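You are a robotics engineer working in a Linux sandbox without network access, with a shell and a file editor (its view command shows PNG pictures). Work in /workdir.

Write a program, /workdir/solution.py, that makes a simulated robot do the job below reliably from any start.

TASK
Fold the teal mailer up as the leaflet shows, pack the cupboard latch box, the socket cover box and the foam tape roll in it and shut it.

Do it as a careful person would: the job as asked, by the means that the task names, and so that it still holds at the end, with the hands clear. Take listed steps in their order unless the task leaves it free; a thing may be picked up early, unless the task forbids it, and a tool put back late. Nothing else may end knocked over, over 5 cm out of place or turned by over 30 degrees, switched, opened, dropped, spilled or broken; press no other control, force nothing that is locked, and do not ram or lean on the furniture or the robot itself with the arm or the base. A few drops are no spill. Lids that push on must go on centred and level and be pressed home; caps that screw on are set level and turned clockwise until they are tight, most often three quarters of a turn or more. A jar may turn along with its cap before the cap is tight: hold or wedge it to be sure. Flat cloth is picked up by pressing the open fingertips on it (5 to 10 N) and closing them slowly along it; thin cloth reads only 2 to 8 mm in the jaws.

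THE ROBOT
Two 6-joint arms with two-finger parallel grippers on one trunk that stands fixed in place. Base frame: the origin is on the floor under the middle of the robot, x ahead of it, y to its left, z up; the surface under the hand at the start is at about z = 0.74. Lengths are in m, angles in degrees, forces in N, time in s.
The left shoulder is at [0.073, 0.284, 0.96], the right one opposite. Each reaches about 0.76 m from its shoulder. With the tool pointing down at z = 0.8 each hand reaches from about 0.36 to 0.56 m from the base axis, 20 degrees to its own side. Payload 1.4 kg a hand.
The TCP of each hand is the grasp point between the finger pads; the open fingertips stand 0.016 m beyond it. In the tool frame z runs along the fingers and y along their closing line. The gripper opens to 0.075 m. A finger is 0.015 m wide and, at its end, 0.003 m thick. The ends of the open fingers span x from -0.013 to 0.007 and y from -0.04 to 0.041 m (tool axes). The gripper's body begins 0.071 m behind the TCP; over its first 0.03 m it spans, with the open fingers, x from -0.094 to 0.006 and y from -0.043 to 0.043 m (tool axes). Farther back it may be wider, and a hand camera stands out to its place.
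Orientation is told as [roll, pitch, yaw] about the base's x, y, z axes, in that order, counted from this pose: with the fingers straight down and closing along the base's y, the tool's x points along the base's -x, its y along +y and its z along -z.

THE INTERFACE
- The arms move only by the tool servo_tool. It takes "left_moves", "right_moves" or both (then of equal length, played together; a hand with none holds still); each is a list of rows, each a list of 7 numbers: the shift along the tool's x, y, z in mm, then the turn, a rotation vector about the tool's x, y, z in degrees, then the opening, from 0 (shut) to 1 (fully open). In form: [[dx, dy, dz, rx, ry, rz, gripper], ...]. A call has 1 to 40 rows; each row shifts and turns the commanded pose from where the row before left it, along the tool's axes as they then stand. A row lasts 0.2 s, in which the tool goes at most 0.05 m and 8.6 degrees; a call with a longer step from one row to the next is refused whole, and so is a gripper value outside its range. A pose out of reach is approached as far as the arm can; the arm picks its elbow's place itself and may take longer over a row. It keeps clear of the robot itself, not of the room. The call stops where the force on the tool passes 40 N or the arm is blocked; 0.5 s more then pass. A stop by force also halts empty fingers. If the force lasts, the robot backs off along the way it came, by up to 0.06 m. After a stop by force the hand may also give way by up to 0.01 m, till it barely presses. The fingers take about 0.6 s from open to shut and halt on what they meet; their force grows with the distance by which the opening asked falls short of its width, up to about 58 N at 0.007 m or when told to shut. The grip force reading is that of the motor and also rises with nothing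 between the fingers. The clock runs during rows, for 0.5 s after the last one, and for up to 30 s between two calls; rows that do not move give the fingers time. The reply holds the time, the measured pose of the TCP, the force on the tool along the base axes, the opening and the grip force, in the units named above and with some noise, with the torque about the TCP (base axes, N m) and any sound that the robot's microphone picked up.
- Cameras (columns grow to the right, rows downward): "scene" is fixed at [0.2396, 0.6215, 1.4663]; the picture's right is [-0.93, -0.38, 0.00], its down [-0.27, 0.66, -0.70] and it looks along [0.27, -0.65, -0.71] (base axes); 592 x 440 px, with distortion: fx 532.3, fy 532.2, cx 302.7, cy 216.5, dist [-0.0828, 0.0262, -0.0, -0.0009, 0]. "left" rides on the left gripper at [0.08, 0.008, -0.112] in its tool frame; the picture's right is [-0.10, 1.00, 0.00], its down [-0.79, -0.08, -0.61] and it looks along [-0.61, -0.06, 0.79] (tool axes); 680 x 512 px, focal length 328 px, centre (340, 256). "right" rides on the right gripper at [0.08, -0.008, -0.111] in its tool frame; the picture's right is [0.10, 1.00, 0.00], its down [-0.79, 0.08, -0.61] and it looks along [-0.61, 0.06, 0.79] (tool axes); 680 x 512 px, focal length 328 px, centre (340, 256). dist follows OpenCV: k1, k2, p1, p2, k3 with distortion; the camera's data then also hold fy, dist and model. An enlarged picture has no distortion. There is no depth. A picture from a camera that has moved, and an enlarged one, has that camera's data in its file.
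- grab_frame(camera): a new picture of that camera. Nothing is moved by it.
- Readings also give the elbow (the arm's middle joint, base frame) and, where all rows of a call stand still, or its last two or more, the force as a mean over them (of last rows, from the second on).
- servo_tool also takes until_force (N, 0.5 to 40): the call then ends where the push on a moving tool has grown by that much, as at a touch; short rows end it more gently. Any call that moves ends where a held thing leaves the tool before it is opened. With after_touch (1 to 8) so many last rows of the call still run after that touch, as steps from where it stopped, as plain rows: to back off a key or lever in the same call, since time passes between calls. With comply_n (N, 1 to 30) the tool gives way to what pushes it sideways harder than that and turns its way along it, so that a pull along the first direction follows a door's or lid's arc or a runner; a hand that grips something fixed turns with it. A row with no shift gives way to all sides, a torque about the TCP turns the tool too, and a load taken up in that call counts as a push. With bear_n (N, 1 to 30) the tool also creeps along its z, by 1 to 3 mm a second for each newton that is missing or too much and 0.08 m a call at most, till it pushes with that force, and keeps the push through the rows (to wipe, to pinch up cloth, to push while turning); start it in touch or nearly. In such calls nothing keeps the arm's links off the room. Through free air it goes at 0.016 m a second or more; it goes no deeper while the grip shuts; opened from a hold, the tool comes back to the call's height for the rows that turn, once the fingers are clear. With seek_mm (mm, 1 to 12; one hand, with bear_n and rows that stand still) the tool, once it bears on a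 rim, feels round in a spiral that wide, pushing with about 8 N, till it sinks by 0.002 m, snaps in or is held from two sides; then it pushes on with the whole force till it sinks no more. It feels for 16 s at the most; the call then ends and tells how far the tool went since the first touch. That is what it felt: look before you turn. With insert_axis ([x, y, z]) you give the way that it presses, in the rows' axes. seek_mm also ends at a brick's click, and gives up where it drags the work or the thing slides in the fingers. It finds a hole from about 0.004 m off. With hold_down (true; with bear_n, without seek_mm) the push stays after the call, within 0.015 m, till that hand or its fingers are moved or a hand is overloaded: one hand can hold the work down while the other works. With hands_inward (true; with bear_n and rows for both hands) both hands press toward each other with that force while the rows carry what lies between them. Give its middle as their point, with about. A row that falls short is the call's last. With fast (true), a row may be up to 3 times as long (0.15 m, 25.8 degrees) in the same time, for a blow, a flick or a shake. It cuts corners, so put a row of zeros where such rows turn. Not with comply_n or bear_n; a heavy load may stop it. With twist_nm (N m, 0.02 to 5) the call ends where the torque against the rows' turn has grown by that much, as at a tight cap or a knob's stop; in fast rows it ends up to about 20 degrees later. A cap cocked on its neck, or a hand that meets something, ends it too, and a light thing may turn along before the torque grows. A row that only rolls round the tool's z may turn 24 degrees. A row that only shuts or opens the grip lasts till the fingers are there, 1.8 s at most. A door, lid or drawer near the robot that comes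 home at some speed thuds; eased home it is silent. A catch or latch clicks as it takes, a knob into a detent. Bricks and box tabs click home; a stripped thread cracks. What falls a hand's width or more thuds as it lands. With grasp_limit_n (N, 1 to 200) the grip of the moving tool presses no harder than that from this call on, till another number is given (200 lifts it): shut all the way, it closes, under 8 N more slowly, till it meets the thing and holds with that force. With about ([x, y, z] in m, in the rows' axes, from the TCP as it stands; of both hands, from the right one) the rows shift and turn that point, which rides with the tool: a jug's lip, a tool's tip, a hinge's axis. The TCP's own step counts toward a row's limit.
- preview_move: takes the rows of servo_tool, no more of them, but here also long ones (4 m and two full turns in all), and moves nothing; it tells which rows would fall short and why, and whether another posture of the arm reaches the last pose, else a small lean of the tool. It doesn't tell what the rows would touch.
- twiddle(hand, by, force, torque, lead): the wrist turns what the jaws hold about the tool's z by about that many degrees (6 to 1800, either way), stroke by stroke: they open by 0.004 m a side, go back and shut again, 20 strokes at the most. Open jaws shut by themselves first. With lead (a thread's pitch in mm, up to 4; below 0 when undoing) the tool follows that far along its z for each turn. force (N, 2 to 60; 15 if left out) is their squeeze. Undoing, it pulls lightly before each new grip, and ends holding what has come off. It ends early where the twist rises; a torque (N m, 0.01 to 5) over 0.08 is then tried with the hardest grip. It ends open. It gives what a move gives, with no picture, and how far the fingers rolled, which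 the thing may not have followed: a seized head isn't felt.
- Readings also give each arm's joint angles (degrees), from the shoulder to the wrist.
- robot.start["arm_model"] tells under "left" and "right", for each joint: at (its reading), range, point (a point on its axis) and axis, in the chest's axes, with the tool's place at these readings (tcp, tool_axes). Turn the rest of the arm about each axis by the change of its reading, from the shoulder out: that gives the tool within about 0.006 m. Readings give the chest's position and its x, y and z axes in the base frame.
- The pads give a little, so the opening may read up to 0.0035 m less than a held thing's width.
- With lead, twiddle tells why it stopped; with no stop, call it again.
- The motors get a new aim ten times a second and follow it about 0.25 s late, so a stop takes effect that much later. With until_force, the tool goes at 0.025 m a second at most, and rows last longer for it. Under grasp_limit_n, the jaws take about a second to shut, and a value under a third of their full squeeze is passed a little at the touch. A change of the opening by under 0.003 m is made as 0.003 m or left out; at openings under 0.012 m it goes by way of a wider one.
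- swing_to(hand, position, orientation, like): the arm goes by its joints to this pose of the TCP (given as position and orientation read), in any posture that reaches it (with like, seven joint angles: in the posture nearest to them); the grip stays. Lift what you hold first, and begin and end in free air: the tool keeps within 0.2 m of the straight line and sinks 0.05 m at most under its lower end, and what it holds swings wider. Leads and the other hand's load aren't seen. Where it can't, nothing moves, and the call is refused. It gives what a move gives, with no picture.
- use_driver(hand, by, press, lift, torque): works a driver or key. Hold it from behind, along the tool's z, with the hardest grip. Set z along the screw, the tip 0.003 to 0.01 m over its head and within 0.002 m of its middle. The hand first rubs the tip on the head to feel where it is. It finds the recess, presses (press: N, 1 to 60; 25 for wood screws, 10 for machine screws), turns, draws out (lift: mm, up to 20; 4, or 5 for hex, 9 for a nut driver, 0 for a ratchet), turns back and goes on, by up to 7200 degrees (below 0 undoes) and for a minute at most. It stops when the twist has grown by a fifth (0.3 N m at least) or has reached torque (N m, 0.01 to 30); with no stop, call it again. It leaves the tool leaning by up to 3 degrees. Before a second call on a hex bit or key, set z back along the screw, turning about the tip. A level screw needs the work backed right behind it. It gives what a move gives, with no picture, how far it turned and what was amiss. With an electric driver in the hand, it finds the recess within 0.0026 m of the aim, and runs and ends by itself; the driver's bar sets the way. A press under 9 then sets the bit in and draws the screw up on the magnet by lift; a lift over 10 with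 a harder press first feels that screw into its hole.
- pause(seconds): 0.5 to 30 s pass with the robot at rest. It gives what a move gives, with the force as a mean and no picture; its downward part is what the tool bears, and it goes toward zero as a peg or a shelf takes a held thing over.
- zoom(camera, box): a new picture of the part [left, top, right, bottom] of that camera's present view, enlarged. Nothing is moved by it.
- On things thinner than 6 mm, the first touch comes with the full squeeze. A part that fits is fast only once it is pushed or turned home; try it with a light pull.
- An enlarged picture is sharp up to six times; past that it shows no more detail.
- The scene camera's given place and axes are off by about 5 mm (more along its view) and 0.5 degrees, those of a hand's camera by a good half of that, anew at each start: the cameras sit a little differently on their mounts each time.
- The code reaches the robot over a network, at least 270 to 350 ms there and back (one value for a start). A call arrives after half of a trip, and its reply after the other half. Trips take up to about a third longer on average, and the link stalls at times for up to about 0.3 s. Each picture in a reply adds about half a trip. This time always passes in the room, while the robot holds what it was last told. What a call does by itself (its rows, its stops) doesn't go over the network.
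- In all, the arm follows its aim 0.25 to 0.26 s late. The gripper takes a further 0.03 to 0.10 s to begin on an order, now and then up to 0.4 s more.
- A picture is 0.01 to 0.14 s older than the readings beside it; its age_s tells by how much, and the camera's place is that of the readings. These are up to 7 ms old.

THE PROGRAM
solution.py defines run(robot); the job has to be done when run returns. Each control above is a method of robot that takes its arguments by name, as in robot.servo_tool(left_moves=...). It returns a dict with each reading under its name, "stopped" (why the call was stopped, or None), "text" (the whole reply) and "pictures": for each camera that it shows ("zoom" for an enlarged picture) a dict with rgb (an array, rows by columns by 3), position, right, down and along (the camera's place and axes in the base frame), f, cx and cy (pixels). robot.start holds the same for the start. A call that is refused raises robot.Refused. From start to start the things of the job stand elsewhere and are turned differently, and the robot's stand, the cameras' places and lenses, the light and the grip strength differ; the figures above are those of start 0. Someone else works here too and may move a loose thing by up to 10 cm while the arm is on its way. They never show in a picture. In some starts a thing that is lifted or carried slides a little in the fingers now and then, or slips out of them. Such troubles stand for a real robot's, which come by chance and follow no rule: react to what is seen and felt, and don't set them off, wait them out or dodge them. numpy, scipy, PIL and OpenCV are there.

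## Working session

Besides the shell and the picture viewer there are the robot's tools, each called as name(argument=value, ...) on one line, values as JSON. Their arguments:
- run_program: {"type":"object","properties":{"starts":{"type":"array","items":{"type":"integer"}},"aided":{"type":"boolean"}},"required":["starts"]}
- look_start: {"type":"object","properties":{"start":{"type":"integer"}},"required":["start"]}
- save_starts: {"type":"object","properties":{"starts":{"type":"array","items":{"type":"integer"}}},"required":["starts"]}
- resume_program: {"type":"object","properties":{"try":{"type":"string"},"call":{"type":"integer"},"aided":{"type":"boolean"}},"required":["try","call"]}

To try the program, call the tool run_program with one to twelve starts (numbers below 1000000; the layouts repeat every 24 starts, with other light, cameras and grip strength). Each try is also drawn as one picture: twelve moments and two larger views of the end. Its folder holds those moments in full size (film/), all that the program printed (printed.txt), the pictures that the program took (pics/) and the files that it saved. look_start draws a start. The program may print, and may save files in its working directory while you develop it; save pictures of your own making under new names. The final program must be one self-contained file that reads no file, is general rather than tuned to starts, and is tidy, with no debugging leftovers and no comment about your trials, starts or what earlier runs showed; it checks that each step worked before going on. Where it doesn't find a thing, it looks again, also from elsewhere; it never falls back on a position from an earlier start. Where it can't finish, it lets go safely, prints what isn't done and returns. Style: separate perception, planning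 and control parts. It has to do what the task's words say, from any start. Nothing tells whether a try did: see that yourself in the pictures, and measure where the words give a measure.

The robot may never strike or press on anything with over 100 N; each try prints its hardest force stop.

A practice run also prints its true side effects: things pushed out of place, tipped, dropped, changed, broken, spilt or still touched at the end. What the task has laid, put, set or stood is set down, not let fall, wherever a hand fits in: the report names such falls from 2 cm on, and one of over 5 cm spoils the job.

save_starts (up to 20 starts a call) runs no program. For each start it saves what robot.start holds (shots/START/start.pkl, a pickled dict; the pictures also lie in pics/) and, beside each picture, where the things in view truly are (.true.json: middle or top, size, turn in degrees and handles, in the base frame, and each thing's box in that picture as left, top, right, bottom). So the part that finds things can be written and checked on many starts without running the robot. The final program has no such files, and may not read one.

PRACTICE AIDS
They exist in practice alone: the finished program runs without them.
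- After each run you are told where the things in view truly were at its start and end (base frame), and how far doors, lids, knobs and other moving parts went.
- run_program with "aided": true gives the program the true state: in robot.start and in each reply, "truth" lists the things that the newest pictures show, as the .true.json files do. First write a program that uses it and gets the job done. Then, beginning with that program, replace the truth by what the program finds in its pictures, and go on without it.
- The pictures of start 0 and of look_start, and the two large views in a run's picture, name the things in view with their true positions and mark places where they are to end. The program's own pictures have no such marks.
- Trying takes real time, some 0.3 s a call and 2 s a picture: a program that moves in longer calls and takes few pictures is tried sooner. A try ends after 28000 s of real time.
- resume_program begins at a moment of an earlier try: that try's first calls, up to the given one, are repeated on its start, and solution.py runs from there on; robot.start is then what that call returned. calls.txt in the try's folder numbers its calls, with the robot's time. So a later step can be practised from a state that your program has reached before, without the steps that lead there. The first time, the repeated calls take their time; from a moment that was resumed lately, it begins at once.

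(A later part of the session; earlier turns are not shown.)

```bash
cd /workdir; cat src/job.py
```

```text
# ======================================================================= the job


class Survey:
    """Getting to know the robot's errors and the table."""

    def __init__(self, rig):
        self.rig, self.room = rig, rig.room

    def first_sight(self):
        for attempt in range(3):
            views = [self.rig.view("scene")] + [self.rig.view(hand) for hand in HANDS if attempt]
            blank = find_blank(views)
            if blank:
                return Fit(views[:1], blank, FLAT_DOUBT).mailer, views[0]
            for hand in HANDS:
                self.rig.travel(hand, for_hand(hand, pose(lean(-20, -20 - 10 * attempt, 15), (370, 250, 940))))
        raise Trouble("the flat mailer is not to be seen")

    def calibrate(self):
        """Find the joints' offsets and the cameras' true mounts from views of the flat blank."""
        rig = self.rig
        rig.rest()
        blank, scene = self.first_sight()
        self.room.mailer = blank
        located = locate_camera(scene, blank)
        shots = [("scene", lambda *_: scene.frame, *located)] if located else []
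        for hand in HANDS:
            arm = rig[hand]
            postures = viewpoints(arm, apply(blank.place, (15, 0, 0)), self.room, rig.obstacle(hand), (215, 290), 25)
            for angles in varied_tour(postures, arm.posture, 10):
                rig.swing(hand, angles, 0)
                view = rig.view(hand)
                located = locate_camera(view, blank)
                if located:
                    shots.append((hand, arm.camera_model(), *located))
            if sum(shot[0] == hand for shot in shots) < 5:
                raise Trouble(f"the {hand} camera has too few good views of the mailer")
            rig.rest(hand)
        place, errors, misfits = calibrate(shots, blank)
        if np.median(misfits) > 2.5:
            raise Trouble("the views of the mailer do not agree")
        self.room.mailer = blank.at(place)
        for camera, (offsets, shift, mount) in errors.items():
            rig.mounts[camera] = mount
            if camera in HANDS:
                rig[camera].correct(offsets, shift)

    def side_views(self, hand):
        """Views of the table on one side, each from another place."""
        for tool in (pose(lean(0, 0, 20), (440, 330, 950)), pose(lean(-70, 0, 10), (420, 250, 930)), pose(lean(0, 15, 5), (330, 400, 930))):
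            self.rig.travel(hand, for_hand(hand, tool), OPEN)
            yield self.rig.view(hand)

    def map_table(self, items):
        views = [self.rig.view("scene")] + [view for hand in HANDS for view in self.side_views(hand)]
        self.room.table = Table(views, self.room.mailer)
        for item in items:
            item.place = find_item(item, views, self.room.table.margin(plan_points(0)) > -10)
            if item.place is None:
                self.search(item)

    def search(self, item):
        """Look for a thing all over the table, beginning on the side where it was last seen."""
        where, views = self.room.table.margin(plan_points(0)) > -10, [self.rig.view("scene")]
        for hand in HANDS[::-1] if item.place is not None and item.place[1, 3] < 0 else HANDS:
            self.rig.rest(other(hand))
            views += self.side_views(hand)
            self.rig.travel(hand, for_hand(hand, pose(lean(-20, -30, 15), (370, 250, 950))))
            views.append(self.rig.view(hand))
            item.place = find_item(item, views, where)
            if item.place is not None:
                return
        raise Trouble(f"the {item.name} is not to be seen")


def stay(*push):
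    """The hand keeps its aim and pushes with this force."""
    return Waypoint(None, push)


class Bench:
    """The mailer as it was last seen, and moves that are given in its frame for the left hand."""

    def __init__(self, rig):
        self.rig, self.room = rig, rig.room
        self.creased, self.spans, self.holds = set(), {}, {}

    @property
    def mailer(self):
        return self.room.mailer

    def expect(self, folds):
        """Folds that are about to change, each with its least, likeliest and greatest angle."""
        self.room.mailer = self.mailer.but({key: angles[1] for key, angles in folds.items()})
        self.spans.update({key: angles[::2] for key, angles in folds.items()})
        self.creased.update(folds)

    def settle(self, folds):
        """Folds that are locked at a right angle from now on."""
        self.room.mailer = self.mailer.but(dict.fromkeys(folds, 90))
        self.spans = {key: span for key, span in self.spans.items() if key not in folds}
        self.creased.difference_update(folds)

    def doubt(self):
        folds = [30 if key in self.spans else 5 if key in self.creased else 0.7 for key in list(PANELS)[1:]]
        return np.array([*((4, 4, 2) if self.holds else (12, 12, 6)), *folds], float)

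    def more_views(self, hand):
        """Ever more views of the mailer; for the later ones a hand that is free goes elsewhere."""
        middle = apply(self.mailer.place, (20, 0, 40))
        yield [self.rig.view(hand)]
        yield [self.rig.view("scene", (middle, 300))]
        yield [self.rig.view(other(hand))]
        if hand not in self.holds:
            arm = self.rig[hand]
            postures = viewpoints(arm, middle, self.room, self.rig.obstacle(hand), (260, 330), 25)
            for angles in varied_tour(postures, arm.posture, 3) if postures else ():
                self.rig.swing(hand, angles)
                yield [self.rig.view(hand)]

    def look(self, hand, least=2):
        """Update the mailer from at least so many views, the first of them by this hand's camera."""
        views = []
        for more in self.more_views(hand):
            views += more
            fit = len(views) >= least and track(views, self.mailer, self.doubt(), self.spans)
            if fit:
                self.room.mailer, self.spans = fit.mailer, {}
                return
        raise Trouble("the mailer is not to be made out")

    def placed(self, hand, point):
        place = self.mailer.place
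        tool = self.rig[hand].aim if point.tool is None else place @ for_hand(hand, point.tool)
        return point._replace(tool=tool, push=place[:3, :3] @ (np.array(point.push) * (1, SIDES[hand], 1)))

    def play(self, paths, step=15.0, rest=0):
        self.rig.move({hand: [self.placed(hand, point) for point in path] for hand, path in paths.items()}, step, rest)

    def go(self, hand, point):
        self.free(hand)
        point = self.placed(hand, point)
        self.rig.travel(hand, point.tool, point.opening)

    def approach(self, hand, point):
        """Go to where a piece of work begins, and take a last look from there."""
        self.go(hand, point)
        self.look(hand, least=1)
        if gap(self.rig[hand].aim, self.placed(hand, point).tool)[0] > 15:
            self.go(hand, point)

    def press(self, hand, points, force, most, slack=5.0):
        """Follow waypoints whose push of 1 N is scaled to what it takes to keep up with them."""
        arm = self.rig[hand]
        for point in points:
            point = self.placed(hand, point)
            for _ in range(3):
                self.rig.move({hand: [point._replace(push=force * point.push)]}, step=8)
                lag, spent = arm.lag @ point.push, force >= most
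                force = np.clip(force + 0.8 * lag / arm.give(point.push), 0, most)
                if lag < slack or spent:
                    break

    def clear(self, *hands):
        for hand in hands or HANDS:
            self.free(hand)
            self.rig.rest(hand)

    def hold(self, hand, kind):
        """Press the mailer onto the table."""
        if self.holds.get(hand) != kind:
            path = HOLDS[kind]
            self.clear(other(hand))
            self.approach(hand, path[0])
            self.play({hand: path[:-2]}, step=25)
            self.holds[hand] = kind
            self.play({hand: path[-2:]}, step=5, rest=1)

    def pinch(self, hand, kind, tool_for, opening, retreat, down=0.0):
        """Take a panel between the fingers."""
        if self.holds.get(hand) != (kind, opening, retreat):
            self.approach(hand, Waypoint(backed(tool_for(self.mailer), retreat), opening=opening))
            self.play({hand: [Waypoint(backed(tool_for(self.mailer), distance)) for distance in (retreat, 0)]})
            self.holds[hand] = (kind, opening, retreat)
            self.rig.grip(hand, 0, 40)
            if down:
                self.play({hand: [stay(0, 0, -down)]})

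    def free(self, hand):
        """End a hold."""
        kind, tool = self.holds.pop(hand, None), self.rig[hand].aim
        if kind in HOLDS:
            self.rig.move({hand: [tool, shifted(tool, (0, 0, 18)), self.placed(hand, HOLDS[kind][0]).tool]}, step=25)
        elif kind:
            self.rig.move({hand: [tool]})
            self.rig.grip(hand, kind[1])
            self.rig.move({hand: [backed(tool, kind[2])]}, step=20)

    def back_off(self):
        """After a mishap: take the force off, let go of the card and draw the hands back."""
        for hand in HANDS:
            arm = self.rig[hand]
            if hand not in self.holds and self.mailer and self.mailer.distance(np.vstack(arm.parts())) < 25:
                arm.resync()
                if arm.width > 1.5:
                    self.rig.grip(hand, min(OPEN, arm.width + 15))
                self.rig.move({hand: [shifted(backed(arm.aim, 60), (0, 0, 5))]}, step=15)
        self.clear()

    def ensure(self, what, done, action, tries=3):
        """Repeat an action (it is told the number of the attempt) until its result is seen."""
        for attempt in range(tries):
            if done():
                return
            try:
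                action(attempt)
            except Trouble:
                self.back_off()
                self.look("left", least=3)
        if not done():
            raise Trouble(f"could not {what}")


class Handler:
    """Picking the things up and setting them down."""

    def __init__(self, bench, survey):
        self.bench, self.survey, self.rig, self.room = bench, survey, bench.rig, bench.room
        self.items, self.taken_at = packing_list(), None

    def others(self, item):
        return [thing for thing in self.items if thing is not item] + [self.room.mailer]

    def hand_for(self, item):
        return "left" if item.place[1, 3] > 0 else "right"

    def grasp_for(self, item, loose):
        return choose_grasp(self.rig[self.hand_for(item)], item, item.place, self.others(item), loose)

    def sight(self, item, hand, radius=150.0):
        """Update a thing's place from this hand's camera; False if it is not near where it was."""
        view, level = self.rig.view(hand), item.place[2, 3] - TABLE_Z
        seen = find_item(item, [view], np.linalg.norm(plan_points(level) - item.place[:3, 3], axis=2) < radius, level)
        if seen is not None:
            turns = round((heading(item.place) - heading(seen)) / 180)
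            item.place = fit_item(item, view, seen @ pose(turn("z", 0 if item.round else 180 * turns)))
        return seen is not None

    def hover(self, item, loose):
        """Bring a hand close over a thing, wherever it has got to; returns the hand and the grasp."""
        for _ in range(6):
            hand, grasp = self.hand_for(item), self.grasp_for(item, loose)
            if grasp is None:
                raise Trouble(f"the {item.name} is out of reach")

            def still_there(height, tolerance):
                if not self.sight(item, hand):
                    self.withdraw(hand)
                    self.survey.search(item)
                    return False
                near = np.all(np.less(gap(self.rig[hand].aim, backed(item.place @ grasp, height)), tolerance))
                return near and can_grasp(self.rig[hand], item.place @ grasp)

            if abs(item.place[1, 3]) < 250:
                self.bench.clear(other(hand))
            self.rig.travel(hand, backed(item.place @ grasp, 70), OPEN)
            if still_there(70, (18, 10)):
                self.rig.move({hand: [backed(item.place @ grasp, 24)]}, step=15)
                if still_there(24, (10, 8)):
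                    return hand, grasp
                self.withdraw(hand)
        raise Trouble(f"the {item.name} cannot be located")

    def withdraw(self, hand):
        """Draw a hand that is low over the table back along its fingers."""
        tool = self.rig[hand].aim
        if tool[2, 3] < TABLE_Z + 65:
            self.rig.move({hand: [backed(tool, TABLE_Z + 90 - tool[2, 3])]}, step=20)

    def pick(self, item, hand, grasp):
        tool = self.taken_at = item.place @ grasp
        self.rig.move({hand: [tool]}, step=8)
        if not item.size[1] - 12 < self.rig.grip(hand, 0, 14 if item.round else 25) < item.size[1] + 6:
            raise Trouble(f"the {item.name} is not in the fingers")
        self.rig[hand].load = apply(inverse(grasp), item.hull)
        self.rig.move({hand: [shifted(tool, (0, 0, 40))]}, step=15)
        self.check_grip(item, hand)

    def check_grip(self, item, hand):
        if self.rig[hand].width < item.size[1] - 12:
            raise Trouble(f"the {item.name} has slipped out of the fingers")

    def release(self, hand, opening):
        self.rig.grip(hand, opening)
        self.rig[hand].load = np.zeros((0, 3))

    def set_down(self, hand, tool):
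        self.rig.move({hand: [shifted(tool, (0, 0, 10)), tool, Waypoint(tool, (0, 0, -2))]}, step=12)
        self.release(hand, OPEN)
        self.rig.move({hand: [tool, backed(tool, 70)]}, step=25)

    def park(self, item):
        hand, grasp = self.hover(item, loose=True)
        place = parking_place(self.rig[hand], item, grasp, self.others(item), self.room)
        self.pick(item, hand, grasp)
        self.rig.travel(hand, shifted(place @ grasp, (0, 0, 40)))
        self.check_grip(item, hand)
        item.place = place
        self.set_down(hand, place @ grasp)
        if not self.sight(item, hand, 90):
            raise Trouble(f"the {item.name} is not where it was set down")

    def empty_hands(self, item):
        """After a mishap: a thing that is still held goes back to where it was taken."""
        for hand in HANDS:
            arm = self.rig[hand]
            if len(arm.load) and arm.width > item.size[1] - 12:
                self.rig.travel(hand, shifted(self.taken_at, (0, 0, 40)))
                self.set_down(hand, self.taken_at)
            elif len(arm.load) or arm.tool[2, 3] < TABLE_Z + 65:
                self.release(hand, max(arm.width, item.size[1] + 8))
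                self.withdraw(hand)

    def set_aside(self, item):
        for _ in range(4):
            if np.abs(apply(item.place, item.hull)[:, 1]).min() > 420 and self.grasp_for(item, loose=False) is not None:
                return
            try:
                return self.park(item)
            except Trouble:
                self.empty_hands(item)
                self.survey.search(item)
< truncated lines 336-437 >
... lift, holder: [stay(0, 0, -24)] * 3 + [stay(-9, 0, -24)]}, step=6)
                bench.play({hand: way_out, holder: [stay(0, 0, -18)]}, step=12)
            else:
                hook, (fold, way_out) = hook_front(), fold_front()
                bench.go(hand, hook[0])
                bench.expect({"front": (0, 77, 100)})
                bench.play({hand: hook}, step=10)
                bench.play({hand: fold}, step=12)
                self.rig.wait(6)
                bench.play({hand: way_out}, step=18)
            bench.look(hand)

        bench.ensure("raise the front wall", lambda: self.mailer["front"] > 58, advance, tries=8)

    def work_place(self, y, yaw):
        """As far out as the hands like it, if the table's edge and the leaflet allow."""
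        table, reaches = self.room.table, np.arange(WORK_X, 369, -5)
        free = [x for x in reaches if table.leaflet_distance(np.array([x, y, TABLE_Z])) > STRIP_END + 25]
        return on_table(max(table.front + 68, free[0] if free else reaches[-1]), y, yaw)

    def carry(self, goal, distance, angle):
        """Slide the mailer to a place by its front wall."""
        bench = self.bench

        def reach(hand, pinch):
            places = [between(self.mailer.place, goal, share) for share in np.linspace(0, 1, 21)]
            return list(takewhile(lambda place: posture_for(self.rig[hand], place @ pinch) is not None, places))

        def slide(_):
            hand, index = max(product(HANDS, (0, 1)), key=lambda pair: len(reach(pair[0], wall_pinches(self.mailer)[pair[1]])))
            bench.clear(other(hand))
            bench.approach(hand, Waypoint(for_hand(hand, backed(wall_pinches(self.mailer)[index], 75)), opening=45))
            pinch = wall_pinches(self.mailer)[index]
            places = reach(hand, pinch)
            if len(places) < 2:
                raise Trouble("the front wall is out of reach")
            self.rig.move({hand: [backed(places[0] @ pinch, 60), places[0] @ pinch]}, step=15)
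            self.rig.grip(hand, 0, 15)
            self.room.mailer = self.mailer.at(places[-1])
            self.rig.move({hand: [shifted(place @ pinch, (0, 0, 3)) for place in places[::2]] + [places[-1] @ pinch]}, step=15)
            self.rig.grip(hand, 40)
            self.rig.move({hand: [backed(places[-1] @ pinch, 75)]}, step=20)
            bench.look(hand)

        bench.ensure("slide the mailer to its place", lambda: np.all(np.less(gap(self.mailer.place, goal), (distance, angle))), slide, tries=5)

    def raise_back(self):
        bench, hand = self.bench, self.lid_hand
        self.carry(self.work_place(-30 * SIDES[hand], 93 * SIDES[hand]), 30, 7)

        def advance(attempt):
            bench.hold(other(hand), "from the front")
            if self.edge_height("flap", (LID_END, 0)) < 11:
                way_in, lift, way_out = lift_lid(-10 + 12 * (attempt % 3))
                bench.approach(hand, way_in[0])
                bench.play({hand: way_in}, step=20)
                bench.expect({"back": (0, 4, 25), "lid": (0, 2, 25)})
                bench.play({hand: lift}, step=8, rest=3)
                bench.play({hand: way_out}, step=18)
            else:
                fold, way_out = fold_back()
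                bench.go(hand, fold[0])
                bench.expect({"back": (5, 60, 90), "lid": (-5, 9, 40), "flap": (-5, 0, 25)})
                bench.play({hand: fold}, step=16)
                self.rig.wait(6)
                bench.play({hand: way_out}, step=14)
            bench.look(hand)

        bench.ensure("raise the back wall", lambda: self.mailer["back"] > 48, advance, tries=8)

    def set_walls(self):
        """Bend both walls far enough over that they spring back to upright."""
        bench = self.bench
        for wall, hand, yaw in (("back", self.lid_hand, BACK), ("front", other(self.lid_hand), FRONT)):
            def bend(attempt):
                hands = (hand, other(hand))
                way_in, both, alone, way_out = (dict(zip(hands, part)) for part in overfold(yaw, 161 + 3 * attempt))
                for each in hands:
                    if gap(self.rig[each].aim, bench.placed(each, way_in[each][0]).tool)[0] > 30:
                        bench.go(each, way_in[each][0]._replace(tool=backed(way_in[each][0].tool, 50)))
                bench.play(way_in, step=20)
                bench.expect({"back": (55, 89, 110), "front": (55, 89, 110), "lid": (-10, self.mailer["lid"], 35)})
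                bench.play(both, step=10)
                bench.play(alone, step=8)
                self.rig.wait(8)
                bench.play(way_out, step=12)
                bench.look(hand, least=3)

            bend(0)
            bench.ensure(f"set the {wall} wall upright", lambda: self.mailer[wall] > 86.5, lambda attempt: bend(attempt + 1), tries=2)

    def face_robot(self):
        for hand in HANDS:
            self.rig.move({hand: [backed(self.rig[hand].aim, 50)]})
        self.carry(self.work_place(0, 0), 20, 10)
        self.carry(on_table(WORK_X, 0, 0), 10, 3)

    def fold_ears(self, hands=HANDS[::-1]):
        """An ear that stands out ever so little catches the side wall, so each has to stay a little too far in."""
        bench = self.bench
        for hand, wall in product(hands, ("front", "back")):
            name = f"{hand} {wall} ear"

            def fold(attempt):
                top = (151 if wall == "front" else 159) + 4 * attempt
                bench.hold(other(hand), "inside")
                bench.approach(hand, fold_ear(self.mailer, wall, top)[0][0])
                way_in, sweep, way_out = fold_ear(self.mailer, wall, top)
                bench.play({hand: way_in}, step=25)
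                bench.expect({name: (0, 96, 125), wall: (50, self.mailer[wall] - 5, 95)})
                bench.play({hand: sweep}, step=10)
                self.rig.wait(8)
                bench.play({hand: way_out})
                bench.look(hand)

            bench.ensure(f"fold the {name} in", lambda: self.mailer[name] > 93, fold)

    def straighten_walls(self, hand):
        for wall in ("back", "front"):
            if self.mailer[wall] < 86.5:
                way_in, nudge, way_out = straighten(wall)
                self.bench.go(hand, way_in[0])
                self.bench.play({hand: way_in[1:]}, step=25)
                self.bench.expect({wall: (70, 88, 100)})
                self.bench.play({hand: nudge}, step=8, rest=2)
                self.bench.play({hand: way_out})


class SideWall:
    """One side wall goes up, and its top and inner wall are rolled in until their two tabs click into the slots."""

    def __init__(self, folder, hand):
        self.folder, self.bench, self.rig, self.hand = folder, folder.bench, folder.rig, hand
        self.outer, self.top, self.inner = (f"{hand} {part}" for part in ("outer", "top", "inner"))
        self.clicks = self.rig.clicks

    @property
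    def mailer(self):
        return self.bench.mailer

    @property
    def rolled(self):
        return self.mailer[self.top] + self.mailer[self.inner]

    @property
    def slope(self):
        """Of the strip's free edge over its hinge on the base."""
        _, out, height = on_panel(self.mailer, self.inner, (0, SIDES[self.hand] * STRIP_END, 0))[0]
        return np.degrees(np.arctan2(height, abs(out) - HALF_Y))

    def locked(self):
        return self.rig.clicks >= self.clicks + 2

    def lift(self, attempt):
        bench, hand = self.bench, self.hand
        self.folder.fold_ears([hand])
        self.folder.straighten_walls(hand)
        way_in, lift, way_out = lift_strip((0, 12, -12)[attempt % 3])
        bench.approach(hand, way_in[0])
        bench.play({hand: way_in}, step=20)
        bench.expect({self.outer: (0, 2, 30), self.inner: (0, 15, 30)})
        bench.play({hand: lift}, step=8, rest=10)
        bench.play({hand: way_out}, step=18)

    def swing(self):
        bench, hand = self.bench, self.hand
        way_in, swing, way_out = swing_strip(self.slope)
        bench.go(hand, way_in[0])
        bench.expect({self.outer: (0, 38, 75), self.inner: (0, 15, 45)})
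        bench.play({hand: way_in}, step=10)
        self.rig.grip(hand, 0, 25)
        bench.play({hand: swing}, step=12, rest=10)
        bench.play({hand: way_out}, step=15)

    def roll(self):
        """The jaws' opening is varied under the palm's pressure until the tabs find their slots."""
        bench, hand, rolled = self.bench, self.hand, self.rolled
        way_in = (raise_strip if rolled < 55 else straddle_strip)(self.mailer[self.outer])
        bench.go(hand, way_in[0])
        bench.expect({self.outer: (30, 88, 100), self.top: (10, 85, 110), self.inner: (20, 95, 110)})
        bench.play({hand: way_in}, step=14)
        bench.play({hand: roll_strip(0 if rolled < 55 else min(rolled - 20, 90)) + [press_strip(7.5)]}, step=7, rest=3)
        for opening, force in ((11, 26), (7, 26), (11, 30), (14, 30)):
            if not self.locked():
                bench.play({hand: [press_strip(opening, force)]}, rest=4)
        bench.play({hand: [press_strip(self.rig[hand].opening)]})
        self.rig.grip(hand, 40)
        self.rig.move({hand: [backed(self.rig[hand].aim, 110)]}, step=15)

    def press_top(self):
        bench, hand, path = self.bench, self.hand, HOLDS["on the side wall"]
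        bench.approach(hand, path[0])
        bench.play({hand: path[:-2]}, step=20)
        bench.play({hand: path[-2:]}, step=5, rest=3)
        bench.play({hand: path[-2::-1]}, step=20)
        bench.expect({self.outer: (30, 88, 100), self.top: (10, 85, 110), self.inner: (20, 95, 110)})

    def advance(self, attempt):
        """The next piece of work, as the strip stands."""
        self.bench.hold(other(self.hand), "inside")
        if self.rolled > 160 and self.mailer[self.outer] > 80:
            self.press_top()
        elif self.slope < 4:
            self.lift(attempt)
        elif self.mailer[self.outer] < 22:
            self.swing()
        else:
            self.roll()
        if self.locked():
            self.bench.settle([self.outer, self.top, self.inner, f"{self.hand} front ear", f"{self.hand} back ear"])
        self.bench.look(self.hand)

    def make(self):
        self.bench.ensure(f"lock the {self.hand} side wall", self.locked, self.advance, tries=8)


class Closer:
    """The leaflet's last two steps."""

    def __init__(self, bench):
        self.bench, self.rig, self.room = bench, bench.rig, bench.room

    @property
    def mailer(self):
        return self.room.mailer

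    def fold_flap(self):
        bench = self.bench

        def fold(attempt):
            top = 108 + 6 * attempt
            bench.pinch("right", "lid", lid_pinch, 60, 95)
            bench.approach("left", moved_by(behind_flap(self.mailer, 0, 20), (0, 0, 40)))
            bench.play({"left": [moved_by(behind_flap(self.mailer, 0, off), (0, 0, 0)) for off in (20, 0)]})
            bench.expect({"flap": (0, 58, 100)})
            bench.press("left", [behind_flap(self.mailer, angle) for angle in np.linspace(15, top, 10)], 3.5, 9)
            way_out = [moved_by(behind_flap(self.mailer, angle), (0, 0, 0)) for angle in (top - 15, top - 35, 40)]
            bench.play({"left": way_out + [moved_by(way_out[-1], (0, 90, 20))]})
            bench.look("left")

        bench.ensure("fold the tuck flap", lambda: self.mailer["flap"] > 48, fold)

    def fold_wings(self):
        bench = self.bench
        for hand in HANDS:
            name = f"{hand} wing"

            def fold(attempt):
                if hand == "left":
                    bench.pinch("right", "lid", lid_pinch, 60, 95)
                else:
                    bench.pinch("left", "flap", flap_pinch, 40, 60, down=6)
                bench.approach(hand, fold_wing(self.mailer, 168)[0][0])
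                way_in, sweep, way_out = fold_wing(self.mailer, 168 + 3 * attempt)
                bench.play({hand: way_in})
                bench.expect({name: (0, 99, 130)})
                bench.play({hand: sweep}, step=8)
                self.rig.wait(7)
                bench.play({hand: way_out}, step=12)
                bench.look(hand)

            bench.ensure(f"fold the {name}", lambda: self.mailer[name] > 91, fold)

    def shut(self):
        bench, hand = self.bench, "right"

        def close(attempt):
            bench.free("left")
            bench.hold("left", "on the side wall")
            bench.approach(hand, moved_by(astride_lid(self.mailer, self.mailer["lid"], self.mailer["flap"], 0, 60), (0, 0, 25)))
            mailer, lid, flap = self.mailer, self.mailer["lid"], self.mailer["flap"]
            bench.expect({"lid": (30, 88, 95), "flap": (40, 90, 110)})
            bench.play({hand: [astride_lid(mailer, lid, angle, force, 55)
                               for angle, force in zip(np.linspace(flap, 114, 6), np.linspace(0, 5.5, 6))]}, step=6, rest=2)
            path = [astride_lid(mailer, angle, 114, 5.5) for angle in (12, 20, 28, 34, 40, 45, 50, 54, 58, 62) if angle > lid]
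            bench.play({hand: path}, step=5, rest=1)
            rear = apply(inverse(lid_frame(mailer, 62)) @ path[-1].tool, (0, path[-1].opening / 2, TIP))[2] - WALL - CARD / 2
            bench.press(hand, [on_lid(mailer, angle, rear) for angle in (64, 68, 73, 78, 84, 90)], 3, 12, slack=3)
            self.rig.wait(10)
            tool = self.rig[hand].aim
            self.rig.move({hand: [tool, shifted(tool, (0, 0, 15)), shifted(tool, (0, 0, 70))]}, step=8)
            bench.look(hand)

        bench.ensure("shut the lid", lambda: self.mailer["lid"] > 84, close, tries=1)
        bench.clear()


class Job:
    def __init__(self, robot):
        self.rig = Rig(robot, Room())
        self.survey, self.bench = Survey(self.rig), Bench(self.rig)
        self.handler, self.folder, self.closer = Handler(self.bench, self.survey), Folder(self.bench), Closer(self.bench)

    def steps(self):
        survey, handler, folder, closer = self.survey, self.handler, self.folder, self.closer
        return [("find the mailer", survey.calibrate),
                ("find the things", lambda: survey.map_table(handler.items)),
                ("set the things aside", handler.clear_table),
                ("lay the blank sideways", lambda: folder.lay_sideways(handler.items)),
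                ("raise the front wall", folder.raise_front),
                ("raise the back wall", folder.raise_back),
                ("set both walls upright", folder.set_walls),
                ("turn the mailer to the front", folder.face_robot),
                ("fold the four ears in", folder.fold_ears),
                ("roll the left side wall", lambda: SideWall(folder, "left").make()),
                ("roll the right side wall", lambda: SideWall(folder, "right").make()),
                ("pack the things", handler.pack),
                ("fold the tuck flap", closer.fold_flap),
                ("fold the lid's wings", closer.fold_wings),
                ("shut the lid", closer.shut)]
```

```bash
cd /workdir; cat dev/e1.py; cat dev/wrap.py; cat dev/build.py; sed -n 330,440p src/job.py
```

```text
_play = Bench.play
def play(self, paths, *a, **k):
    h = list(paths)[0]
    _play(self, paths, *a, **k)
    if not MOCK and (STEP == 14 and h not in self.holds or STEP == 6 and len(paths[h]) == 7 or STEP in (9, 10) and paths[h][-1].contact == PALM_EDGE):
        peek(h, f'w={self.rig[h].width:.1f} tip={apply(inverse(self.mailer.place) @ self.rig[h].tool, FINGERTIPS).round()}')
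Bench.play = play
_ensure = Bench.ensure
Bench.ensure = lambda self, what, done, action, tries=3: _ensure(self, what, done, action, min(tries, 5) if STEP > 7 else tries)
def run(robot):
    steps(robot)


# ---- dev wrapper
import pickle, base64, time, traceback, zlib, io
np.set_printoptions(linewidth=200, suppress=True, precision=1)
MOCK = globals().get('MOCK', False); FALLBACK = True; LOOKS = []; VIEWS = []; LINES = []; CALLS = {}; PEEK = (); JOB = None
def say(*a, loud=False):
    line = f"{ROBOT.last['time']:.0f} " + ' '.join(map(str, a)); LINES.append(line)
    if loud or MOCK: print(line)
class Proxy:
    def __init__(self, robot, n=0): self._r = robot; self.n = n; self.start = robot.start; self.Refused = robot.Refused; self.last = robot.start; self.truth = {t['name']: t for t in robot.start.get('truth', [])}; self.fresh = {}
    def __getattr__(self, k):
        f = getattr(self._r, k)
        def g(**a):
            r = f(**a); self.n += 1; self.last = r if 'time' in r else self.last
            if not MOCK and k in ('servo_tool', 'pause'): CALLS[self.n] = dict(args=a, reply={x: y for x, y in r.items() if x not in ('pictures', 'truth')}, arms=JOB and {h: dict(command=m.command, aim=m.aim, push=m.push, posture=m.posture, shift=m.shift) for h, m in JOB.rig.arms.items()})
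            if k in ('grab_frame', 'zoom'):
                T = {t['name']: t for t in r.get('truth', [])}; self.truth.update(T); self.fresh.update(T)
            elif k == 'preview_move' and 'short' in r['text']: say('  preview', self.n, r['text'][:150])
            elif k == 'servo_tool':
                extra = [l for l in r.get('text', '').split('\n') if l and not l.startswith(('left_', 'right_', 'left joints', 'right joints', 'chest', 'time', 'stops so far'))]
                if extra: say('  ~', self.n, ' | '.join(extra)[:200])
            return r
        return g
_vinit = View.__init__
def vinit(self, picture, frame, doubt, parts):
    _vinit(self, picture, frame, doubt, parts); self.id = len(VIEWS)
    VIEWS.append(dict(picture={k: v for k, v in picture.items() if k != 'rgb'}, frame=frame, doubt=doubt, robot_depth=np.float16(self.robot_depth), time=ROBOT.last['time'], n=ROBOT.n))
View.__init__ = vinit
NAMES = {'front wall': 'front', 'back wall': 'back', 'lid': 'lid', 'tuck flap': 'flap'}
def short(n): n = n.replace('teal mailer ', ''); return NAMES.get(n, n.replace(' wall top', ' top').replace(' wall', '').replace(' lid wing', ' wing'))
def abbr(n): return n if ' ' not in n else ''.join(w[0] for w in n.split()).upper()
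def true_values(T):
    out = {short(n): t['now'] for n, t in T.items() if 'now' in t and n.startswith('teal')}; m = T.get('teal mailer')
    if m:
        yaw = m['yaw'] + 90; ax = [np.degrees(np.arctan2(t['axis'][1], t['axis'][0])) + d for n, d in (('left outer wall', 0), ('right outer wall', 180), ('front wall', -90), ('back wall', 90)) for t in [T.get('teal mailer ' + n)] if t]
        out.update(x=m['centre'][0] * 1000, y=m['centre'][1] * 1000, yaw=yaw + np.sum([wrap(a - yaw) for a in ax if abs(wrap(a - yaw)) < 2]) / (1 + len(ax)))
    return out
def fmt(d): return ' '.join(f'{abbr(k)}={v:.0f}' for k, v in d.items())
_look = Bench.look; _Trouble = Trouble.__init__
def tinit(self, *a): _Trouble(self, *a); say('TROUBLE', ROBOT.n, *a, loud=True)
Trouble.__init__ = tinit
_more = Bench.more_views
def more(self, hand):
    for i, v in enumerate(_more(self, hand)):
        if i == 5 and FALLBACK and ROBOT.fresh: return
        yield v
Bench.more_views = more
def look(self, hand, least=2):
    if MOCK: self.spans = {}; return SNAP(self, hand)
    ROBOT.fresh = {}; rec = dict(step=STEP, first=len(VIEWS), guess=self.mailer.values, doubt=self.doubt(), spans=dict(self.spans), least=least, hand=hand); ok = True; t0 = time.process_time()
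    try: _look(self, hand, least)
    except Trouble:
        ok = False
        if not (FALLBACK and ROBOT.fresh): raise
    finally:
        T = true_values(ROBOT.fresh); rec.update(last=len(VIEWS), estimate=self.mailer.values, ok=ok, truth=T, cpu=time.process_time() - t0); LOOKS.append(rec)
    err = {k: self.mailer[k] - v if k in 'xy' else wrap(self.mailer[k] - v) for k, v in T.items()}
    bad = {k: e for k, e in err.items() if abs(e) > {'x': 4, 'y': 4, 'yaw': 2}.get(k, 4)}
    say(f"look#{len(LOOKS)-1} n{ROBOT.n} {hand[0]}{rec['last']-rec['first']} {rec['cpu']:.1f}s", self.mailer.values[:3].round(), fmt({k: T.get(k, self.mailer[k]) for k in rec['spans']}), *(['ERR', fmt(bad)] if bad else []))
    if FALLBACK and T and (not ok or any(abs(e) > {'x': 8, 'y': 8, 'yaw': 4}.get(k, 7) for k, e in err.items())):
        say('  fallback', loud=False); self.room.mailer = self.mailer.but({k: v for k, v in T.items() if not ok or k in bad}); self.spans = {}
Bench.look = look
_sight = Handler.sight
def sight(self, item, hand, radius=150.0):
    if MOCK: return True
    ROBOT.fresh = {}; ok = _sight(self, item, hand, radius); t = ROBOT.fresh.get(item.name)
    say('sight', f'v{len(VIEWS)-1}', item.name[:6], ok, item.place[:2, 3].round(), round(heading(item.place)), *(['err', (item.place[:2, 3] - np.array(t['centre'][:2]) * 1000).round(), 0 if item.round else round((heading(item.place) - t['yaw'] + 90) % 180 - 90), 'z', t['centre'][2]] if t else []))
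    return ok
Handler.sight = sight
def peek(cam, label=''):
    ROBOT.fresh = {}; JOB.rig.view(cam, (apply(JOB.rig.room.mailer.place, (20, 0, 60)), 200)) if cam == 'scene' else JOB.rig.view(cam); T = true_values(ROBOT.fresh)
    say(f'  peek v{len(VIEWS)-1}', label, fmt({k: v for k, v in T.items() if abs(v) > 1.5}))
_grip = Rig.grip
def grip(self, hand, opening, limit=200):
    w = _grip(self, hand, opening, limit)
    if opening == 0 and not MOCK: say('  grip', hand, round(w, 1))
    if PEEK and STEP in PEEK and not MOCK: peek(hand)
    return w
Rig.grip = grip
_move = Rig.move
def move(self, paths, *a, **k):
    _move(self, paths, *a, **k)
    for h in paths:
        lag = self[h].lag
        if np.linalg.norm(lag) > 9 and not MOCK and self.room.mailer:
            I = inverse(self.room.mailer.place); say('  lag', ROBOT.n, h[0], 'at', apply(I @ self[h].aim, (0, 0, TIP)).round(), 'short by', (I[:3, :3] @ lag).round())
Rig.move = move
class Saver(pickle.Pickler):
    def persistent_id(self, o): return 'ROBOT' if isinstance(o, Proxy) else o.__name__ if isinstance(o, type) and o.__module__ == Job.__module__ and globals().get(o.__name__) is o else None
class Loader(pickle.Unpickler):
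    def persistent_load(self, k): return globals()[k]
def checkpoint(job, name):
    if MOCK: return
    job.rig.wait(0.5); b = io.BytesIO(); Saver(b).dump(job)
    pickle.dump(dict(job=b.getvalue(), n=ROBOT.n, time=ROBOT.last['time'], lp=ROBOT.last['left_position'], next=name), open(f'ck_{name}.pkl', 'wb')); say('CK', name, ROBOT.n)
def begin(robot):
    global ROBOT
    if not CKPT: ROBOT = Proxy(robot); return Job(ROBOT), 0
    ck = min(pickle.loads(zlib.decompress(base64.b64decode(CKPT))), key=lambda c: abs(c['time'] - robot.start['time']) + 100 * np.abs(np.array(c['lp']) - robot.start['left_position']).sum())
    ROBOT = Proxy(robot, ck['n']); job = Loader(io.BytesIO(ck['job'])).load(); job.rig.take(robot.start)
    for a in job.rig.arms.values(): vars(a).setdefault('contact', np.array(FINGERTIPS))
    return job, ck['next']
def steps(robot, last=99, before=None, after=None):
    global STEP, JOB
    job, first = begin(robot); JOB = job
    if MOCK: first = PREPARE(job, first)
    try:
        for STEP, (what, step) in list(enumerate(job.steps()))[first:last + 1]:
            say('==', STEP, what)
            if before: before(job, STEP)
            step(); checkpoint(job, STEP + 1)
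            if STEP == 0 and 'teal mailer' in ROBOT.truth: T = true_values(ROBOT.truth); say('blank err', [round(float(wrap(job.rig.room.mailer[k] - T[k])), 1) for k in ('x', 'y', 'yaw')])
        if after: after(job)
        say('DONE', loud=True)
    except Exception as e: say('FAILED in', STEP, '' if isinstance(e, Trouble) else traceback.format_exc()[-700:], loud=True)
    if not MOCK:
        open('log.txt', 'w').write('\n'.join(LINES) + '\n'); pickle.dump(dict(calls=CALLS, views=VIEWS, looks=LOOKS, truth=ROBOT.truth), open('log.pkl', 'wb'))
"""python3 dev/build.py exp.py [RUNPREFIX:k ...]"""
import sys,glob,pickle,base64,py_compile,os,zlib
ck=''
if len(sys.argv)>2:
    cks=[]
    for spec in sys.argv[2:]:
        run,k=spec.split(':')
        for f in sorted(glob.glob(f'runs/{run}/ck_{k}.pkl') or glob.glob(f'runs/{run}*/ck_{k}.pkl')):
            c=pickle.load(open(f,'rb')); cks.append(c); print(f.split('/')[1],'call',c['n'])
    ck=base64.b64encode(zlib.compress(pickle.dumps(cks))).decode()
src=''.join(open(f'src/{n}.py').read() for n in ('geo','model','see','plan','moves','push','ctl','job') if os.path.exists(f'src/{n}.py'))
if sys.argv[1]!='final': src+=f'CKPT={ck!r}\n'+open('dev/wrap.py').read()+open('dev/'+sys.argv[1]).read()
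open('solution.py','w').write(src); py_compile.compile('solution.py',doraise=True)
                return
            try:
                return self.park(item)
            except Trouble:
                self.empty_hands(item)
                self.survey.search(item)
        raise Trouble(f"could not set the {item.name} aside")

    def clear_table(self):
        """The outermost thing goes first, until the blank has room to be turned and folded."""
        for item in sorted(self.items, key=lambda item: -abs(item.place[1, 3])):
            self.set_aside(item)

    def put_in(self, item, level):
        bench = self.bench
        if self.grasp_for(item, loose=False) is None:
            self.park(item)
        hand, grasp = self.hover(item, loose=False)
        self.pick(item, hand, grasp)
        way_in, lowering = packing_path(level)
        bench.clear(other(hand))
        bench.go(hand, way_in[0])
        self.check_grip(item, hand)
        bench.look(hand)
        bench.play({hand: way_in[1:]}, step=20)
        self.check_grip(item, hand)
        bench.play({hand: lowering}, step=10, rest=1)
        self.release(hand, item.size[1] + 8)
        bench.play({hand: [lowering[1]] + way_in[:0:-1]}, step=15)

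    def is_inside(self, item, level):
        """Whether a look into the tray shows the thing there."""
        hand, before = self.hand_for(item), item.place
        self.bench.clear(other(hand))
        self.bench.go(hand, OVER_TRAY)
        item.place = self.room.mailer.place @ pose(turn("z", 90), (0, 0, level))
        inside = self.sight(item, hand, 70) and np.all(np.abs(apply(inverse(self.room.mailer.place), item.place[:3, 3])[:2]) < (40, 70))
        if not inside:
            item.place = before
        return inside

    def pack(self):
        """The things are stacked in the middle, where the wings and the flap will not meet them."""
        level = CARD
        for item in self.items:
            for _ in range(4):
                try:
                    self.put_in(item, level)
                except Trouble:
                    self.empty_hands(item)
                if self.is_inside(item, level):
                    break
                self.survey.search(item)
            else:
                raise Trouble(f"could not pack the {item.name}")
            level += item.size[2]


WORK_X = 405.0  # both hands reach all round the mailer when its middle lies this far ahead


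class Folder:
    """The leaflet's steps up to the open tray."""

    def __init__(self, bench):
        self.bench, self.rig, self.room = bench, bench.rig, bench.room

    @property
    def mailer(self):
        return self.room.mailer

    @property
    def lid_hand(self):
        """The hand on the lid's side while the mailer lies sideways."""
        return "left" if wrap(self.mailer["yaw"]) > 0 else "right"

    def lay_sideways(self, items):
        """With the lid to one side, each hand has room behind one of the long walls."""
        bench, planner = self.bench, PushPlanner(self.rig.arms, self.room.table, items)

        def push(_):
            hand, path, expected = planner.next_push(self.mailer.place)
            bench.clear(other(hand))
            self.rig.travel(hand, path[0].tool, 0)
            self.rig.move({hand: path[1:]}, step=13)
            self.room.mailer = self.mailer.at(expected)
            bench.look(hand)

        bench.clear()
        bench.look("left", least=3)
        bench.ensure("turn the blank", lambda: off_sideways(self.mailer["x"] + 1j * self.mailer["y"], self.mailer["yaw"], self.room.table) < 1,
                     push, tries=30)

    def edge_height(self, name, point):
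        return on_panel(self.mailer, name, (*point, 0))[0][2]

    def raise_front(self):
        bench, holder = self.bench, self.lid_hand
        hand = other(holder)

        def advance(attempt):
            bench.hold(holder, "from the lid's side")
            if self.mailer["front"] < 4:
                way_in, lift, way_out = lift_front(-30 - 8 * (attempt % 3))
                bench.approach(hand, way_in[0])
                bench.play({hand: way_in}, step=20)
                bench.expect({"front": (0, 9, 35)})
                bench.play({hand: lift, holder: [stay(0, 0, -24)] * 3 + [stay(-9, 0, -24)]}, step=6)
                bench.play({hand: way_out, holder: [stay(0, 0, -18)]}, step=12)
            else:
                hook, (fold, way_out) = hook_front(), fold_front()
```

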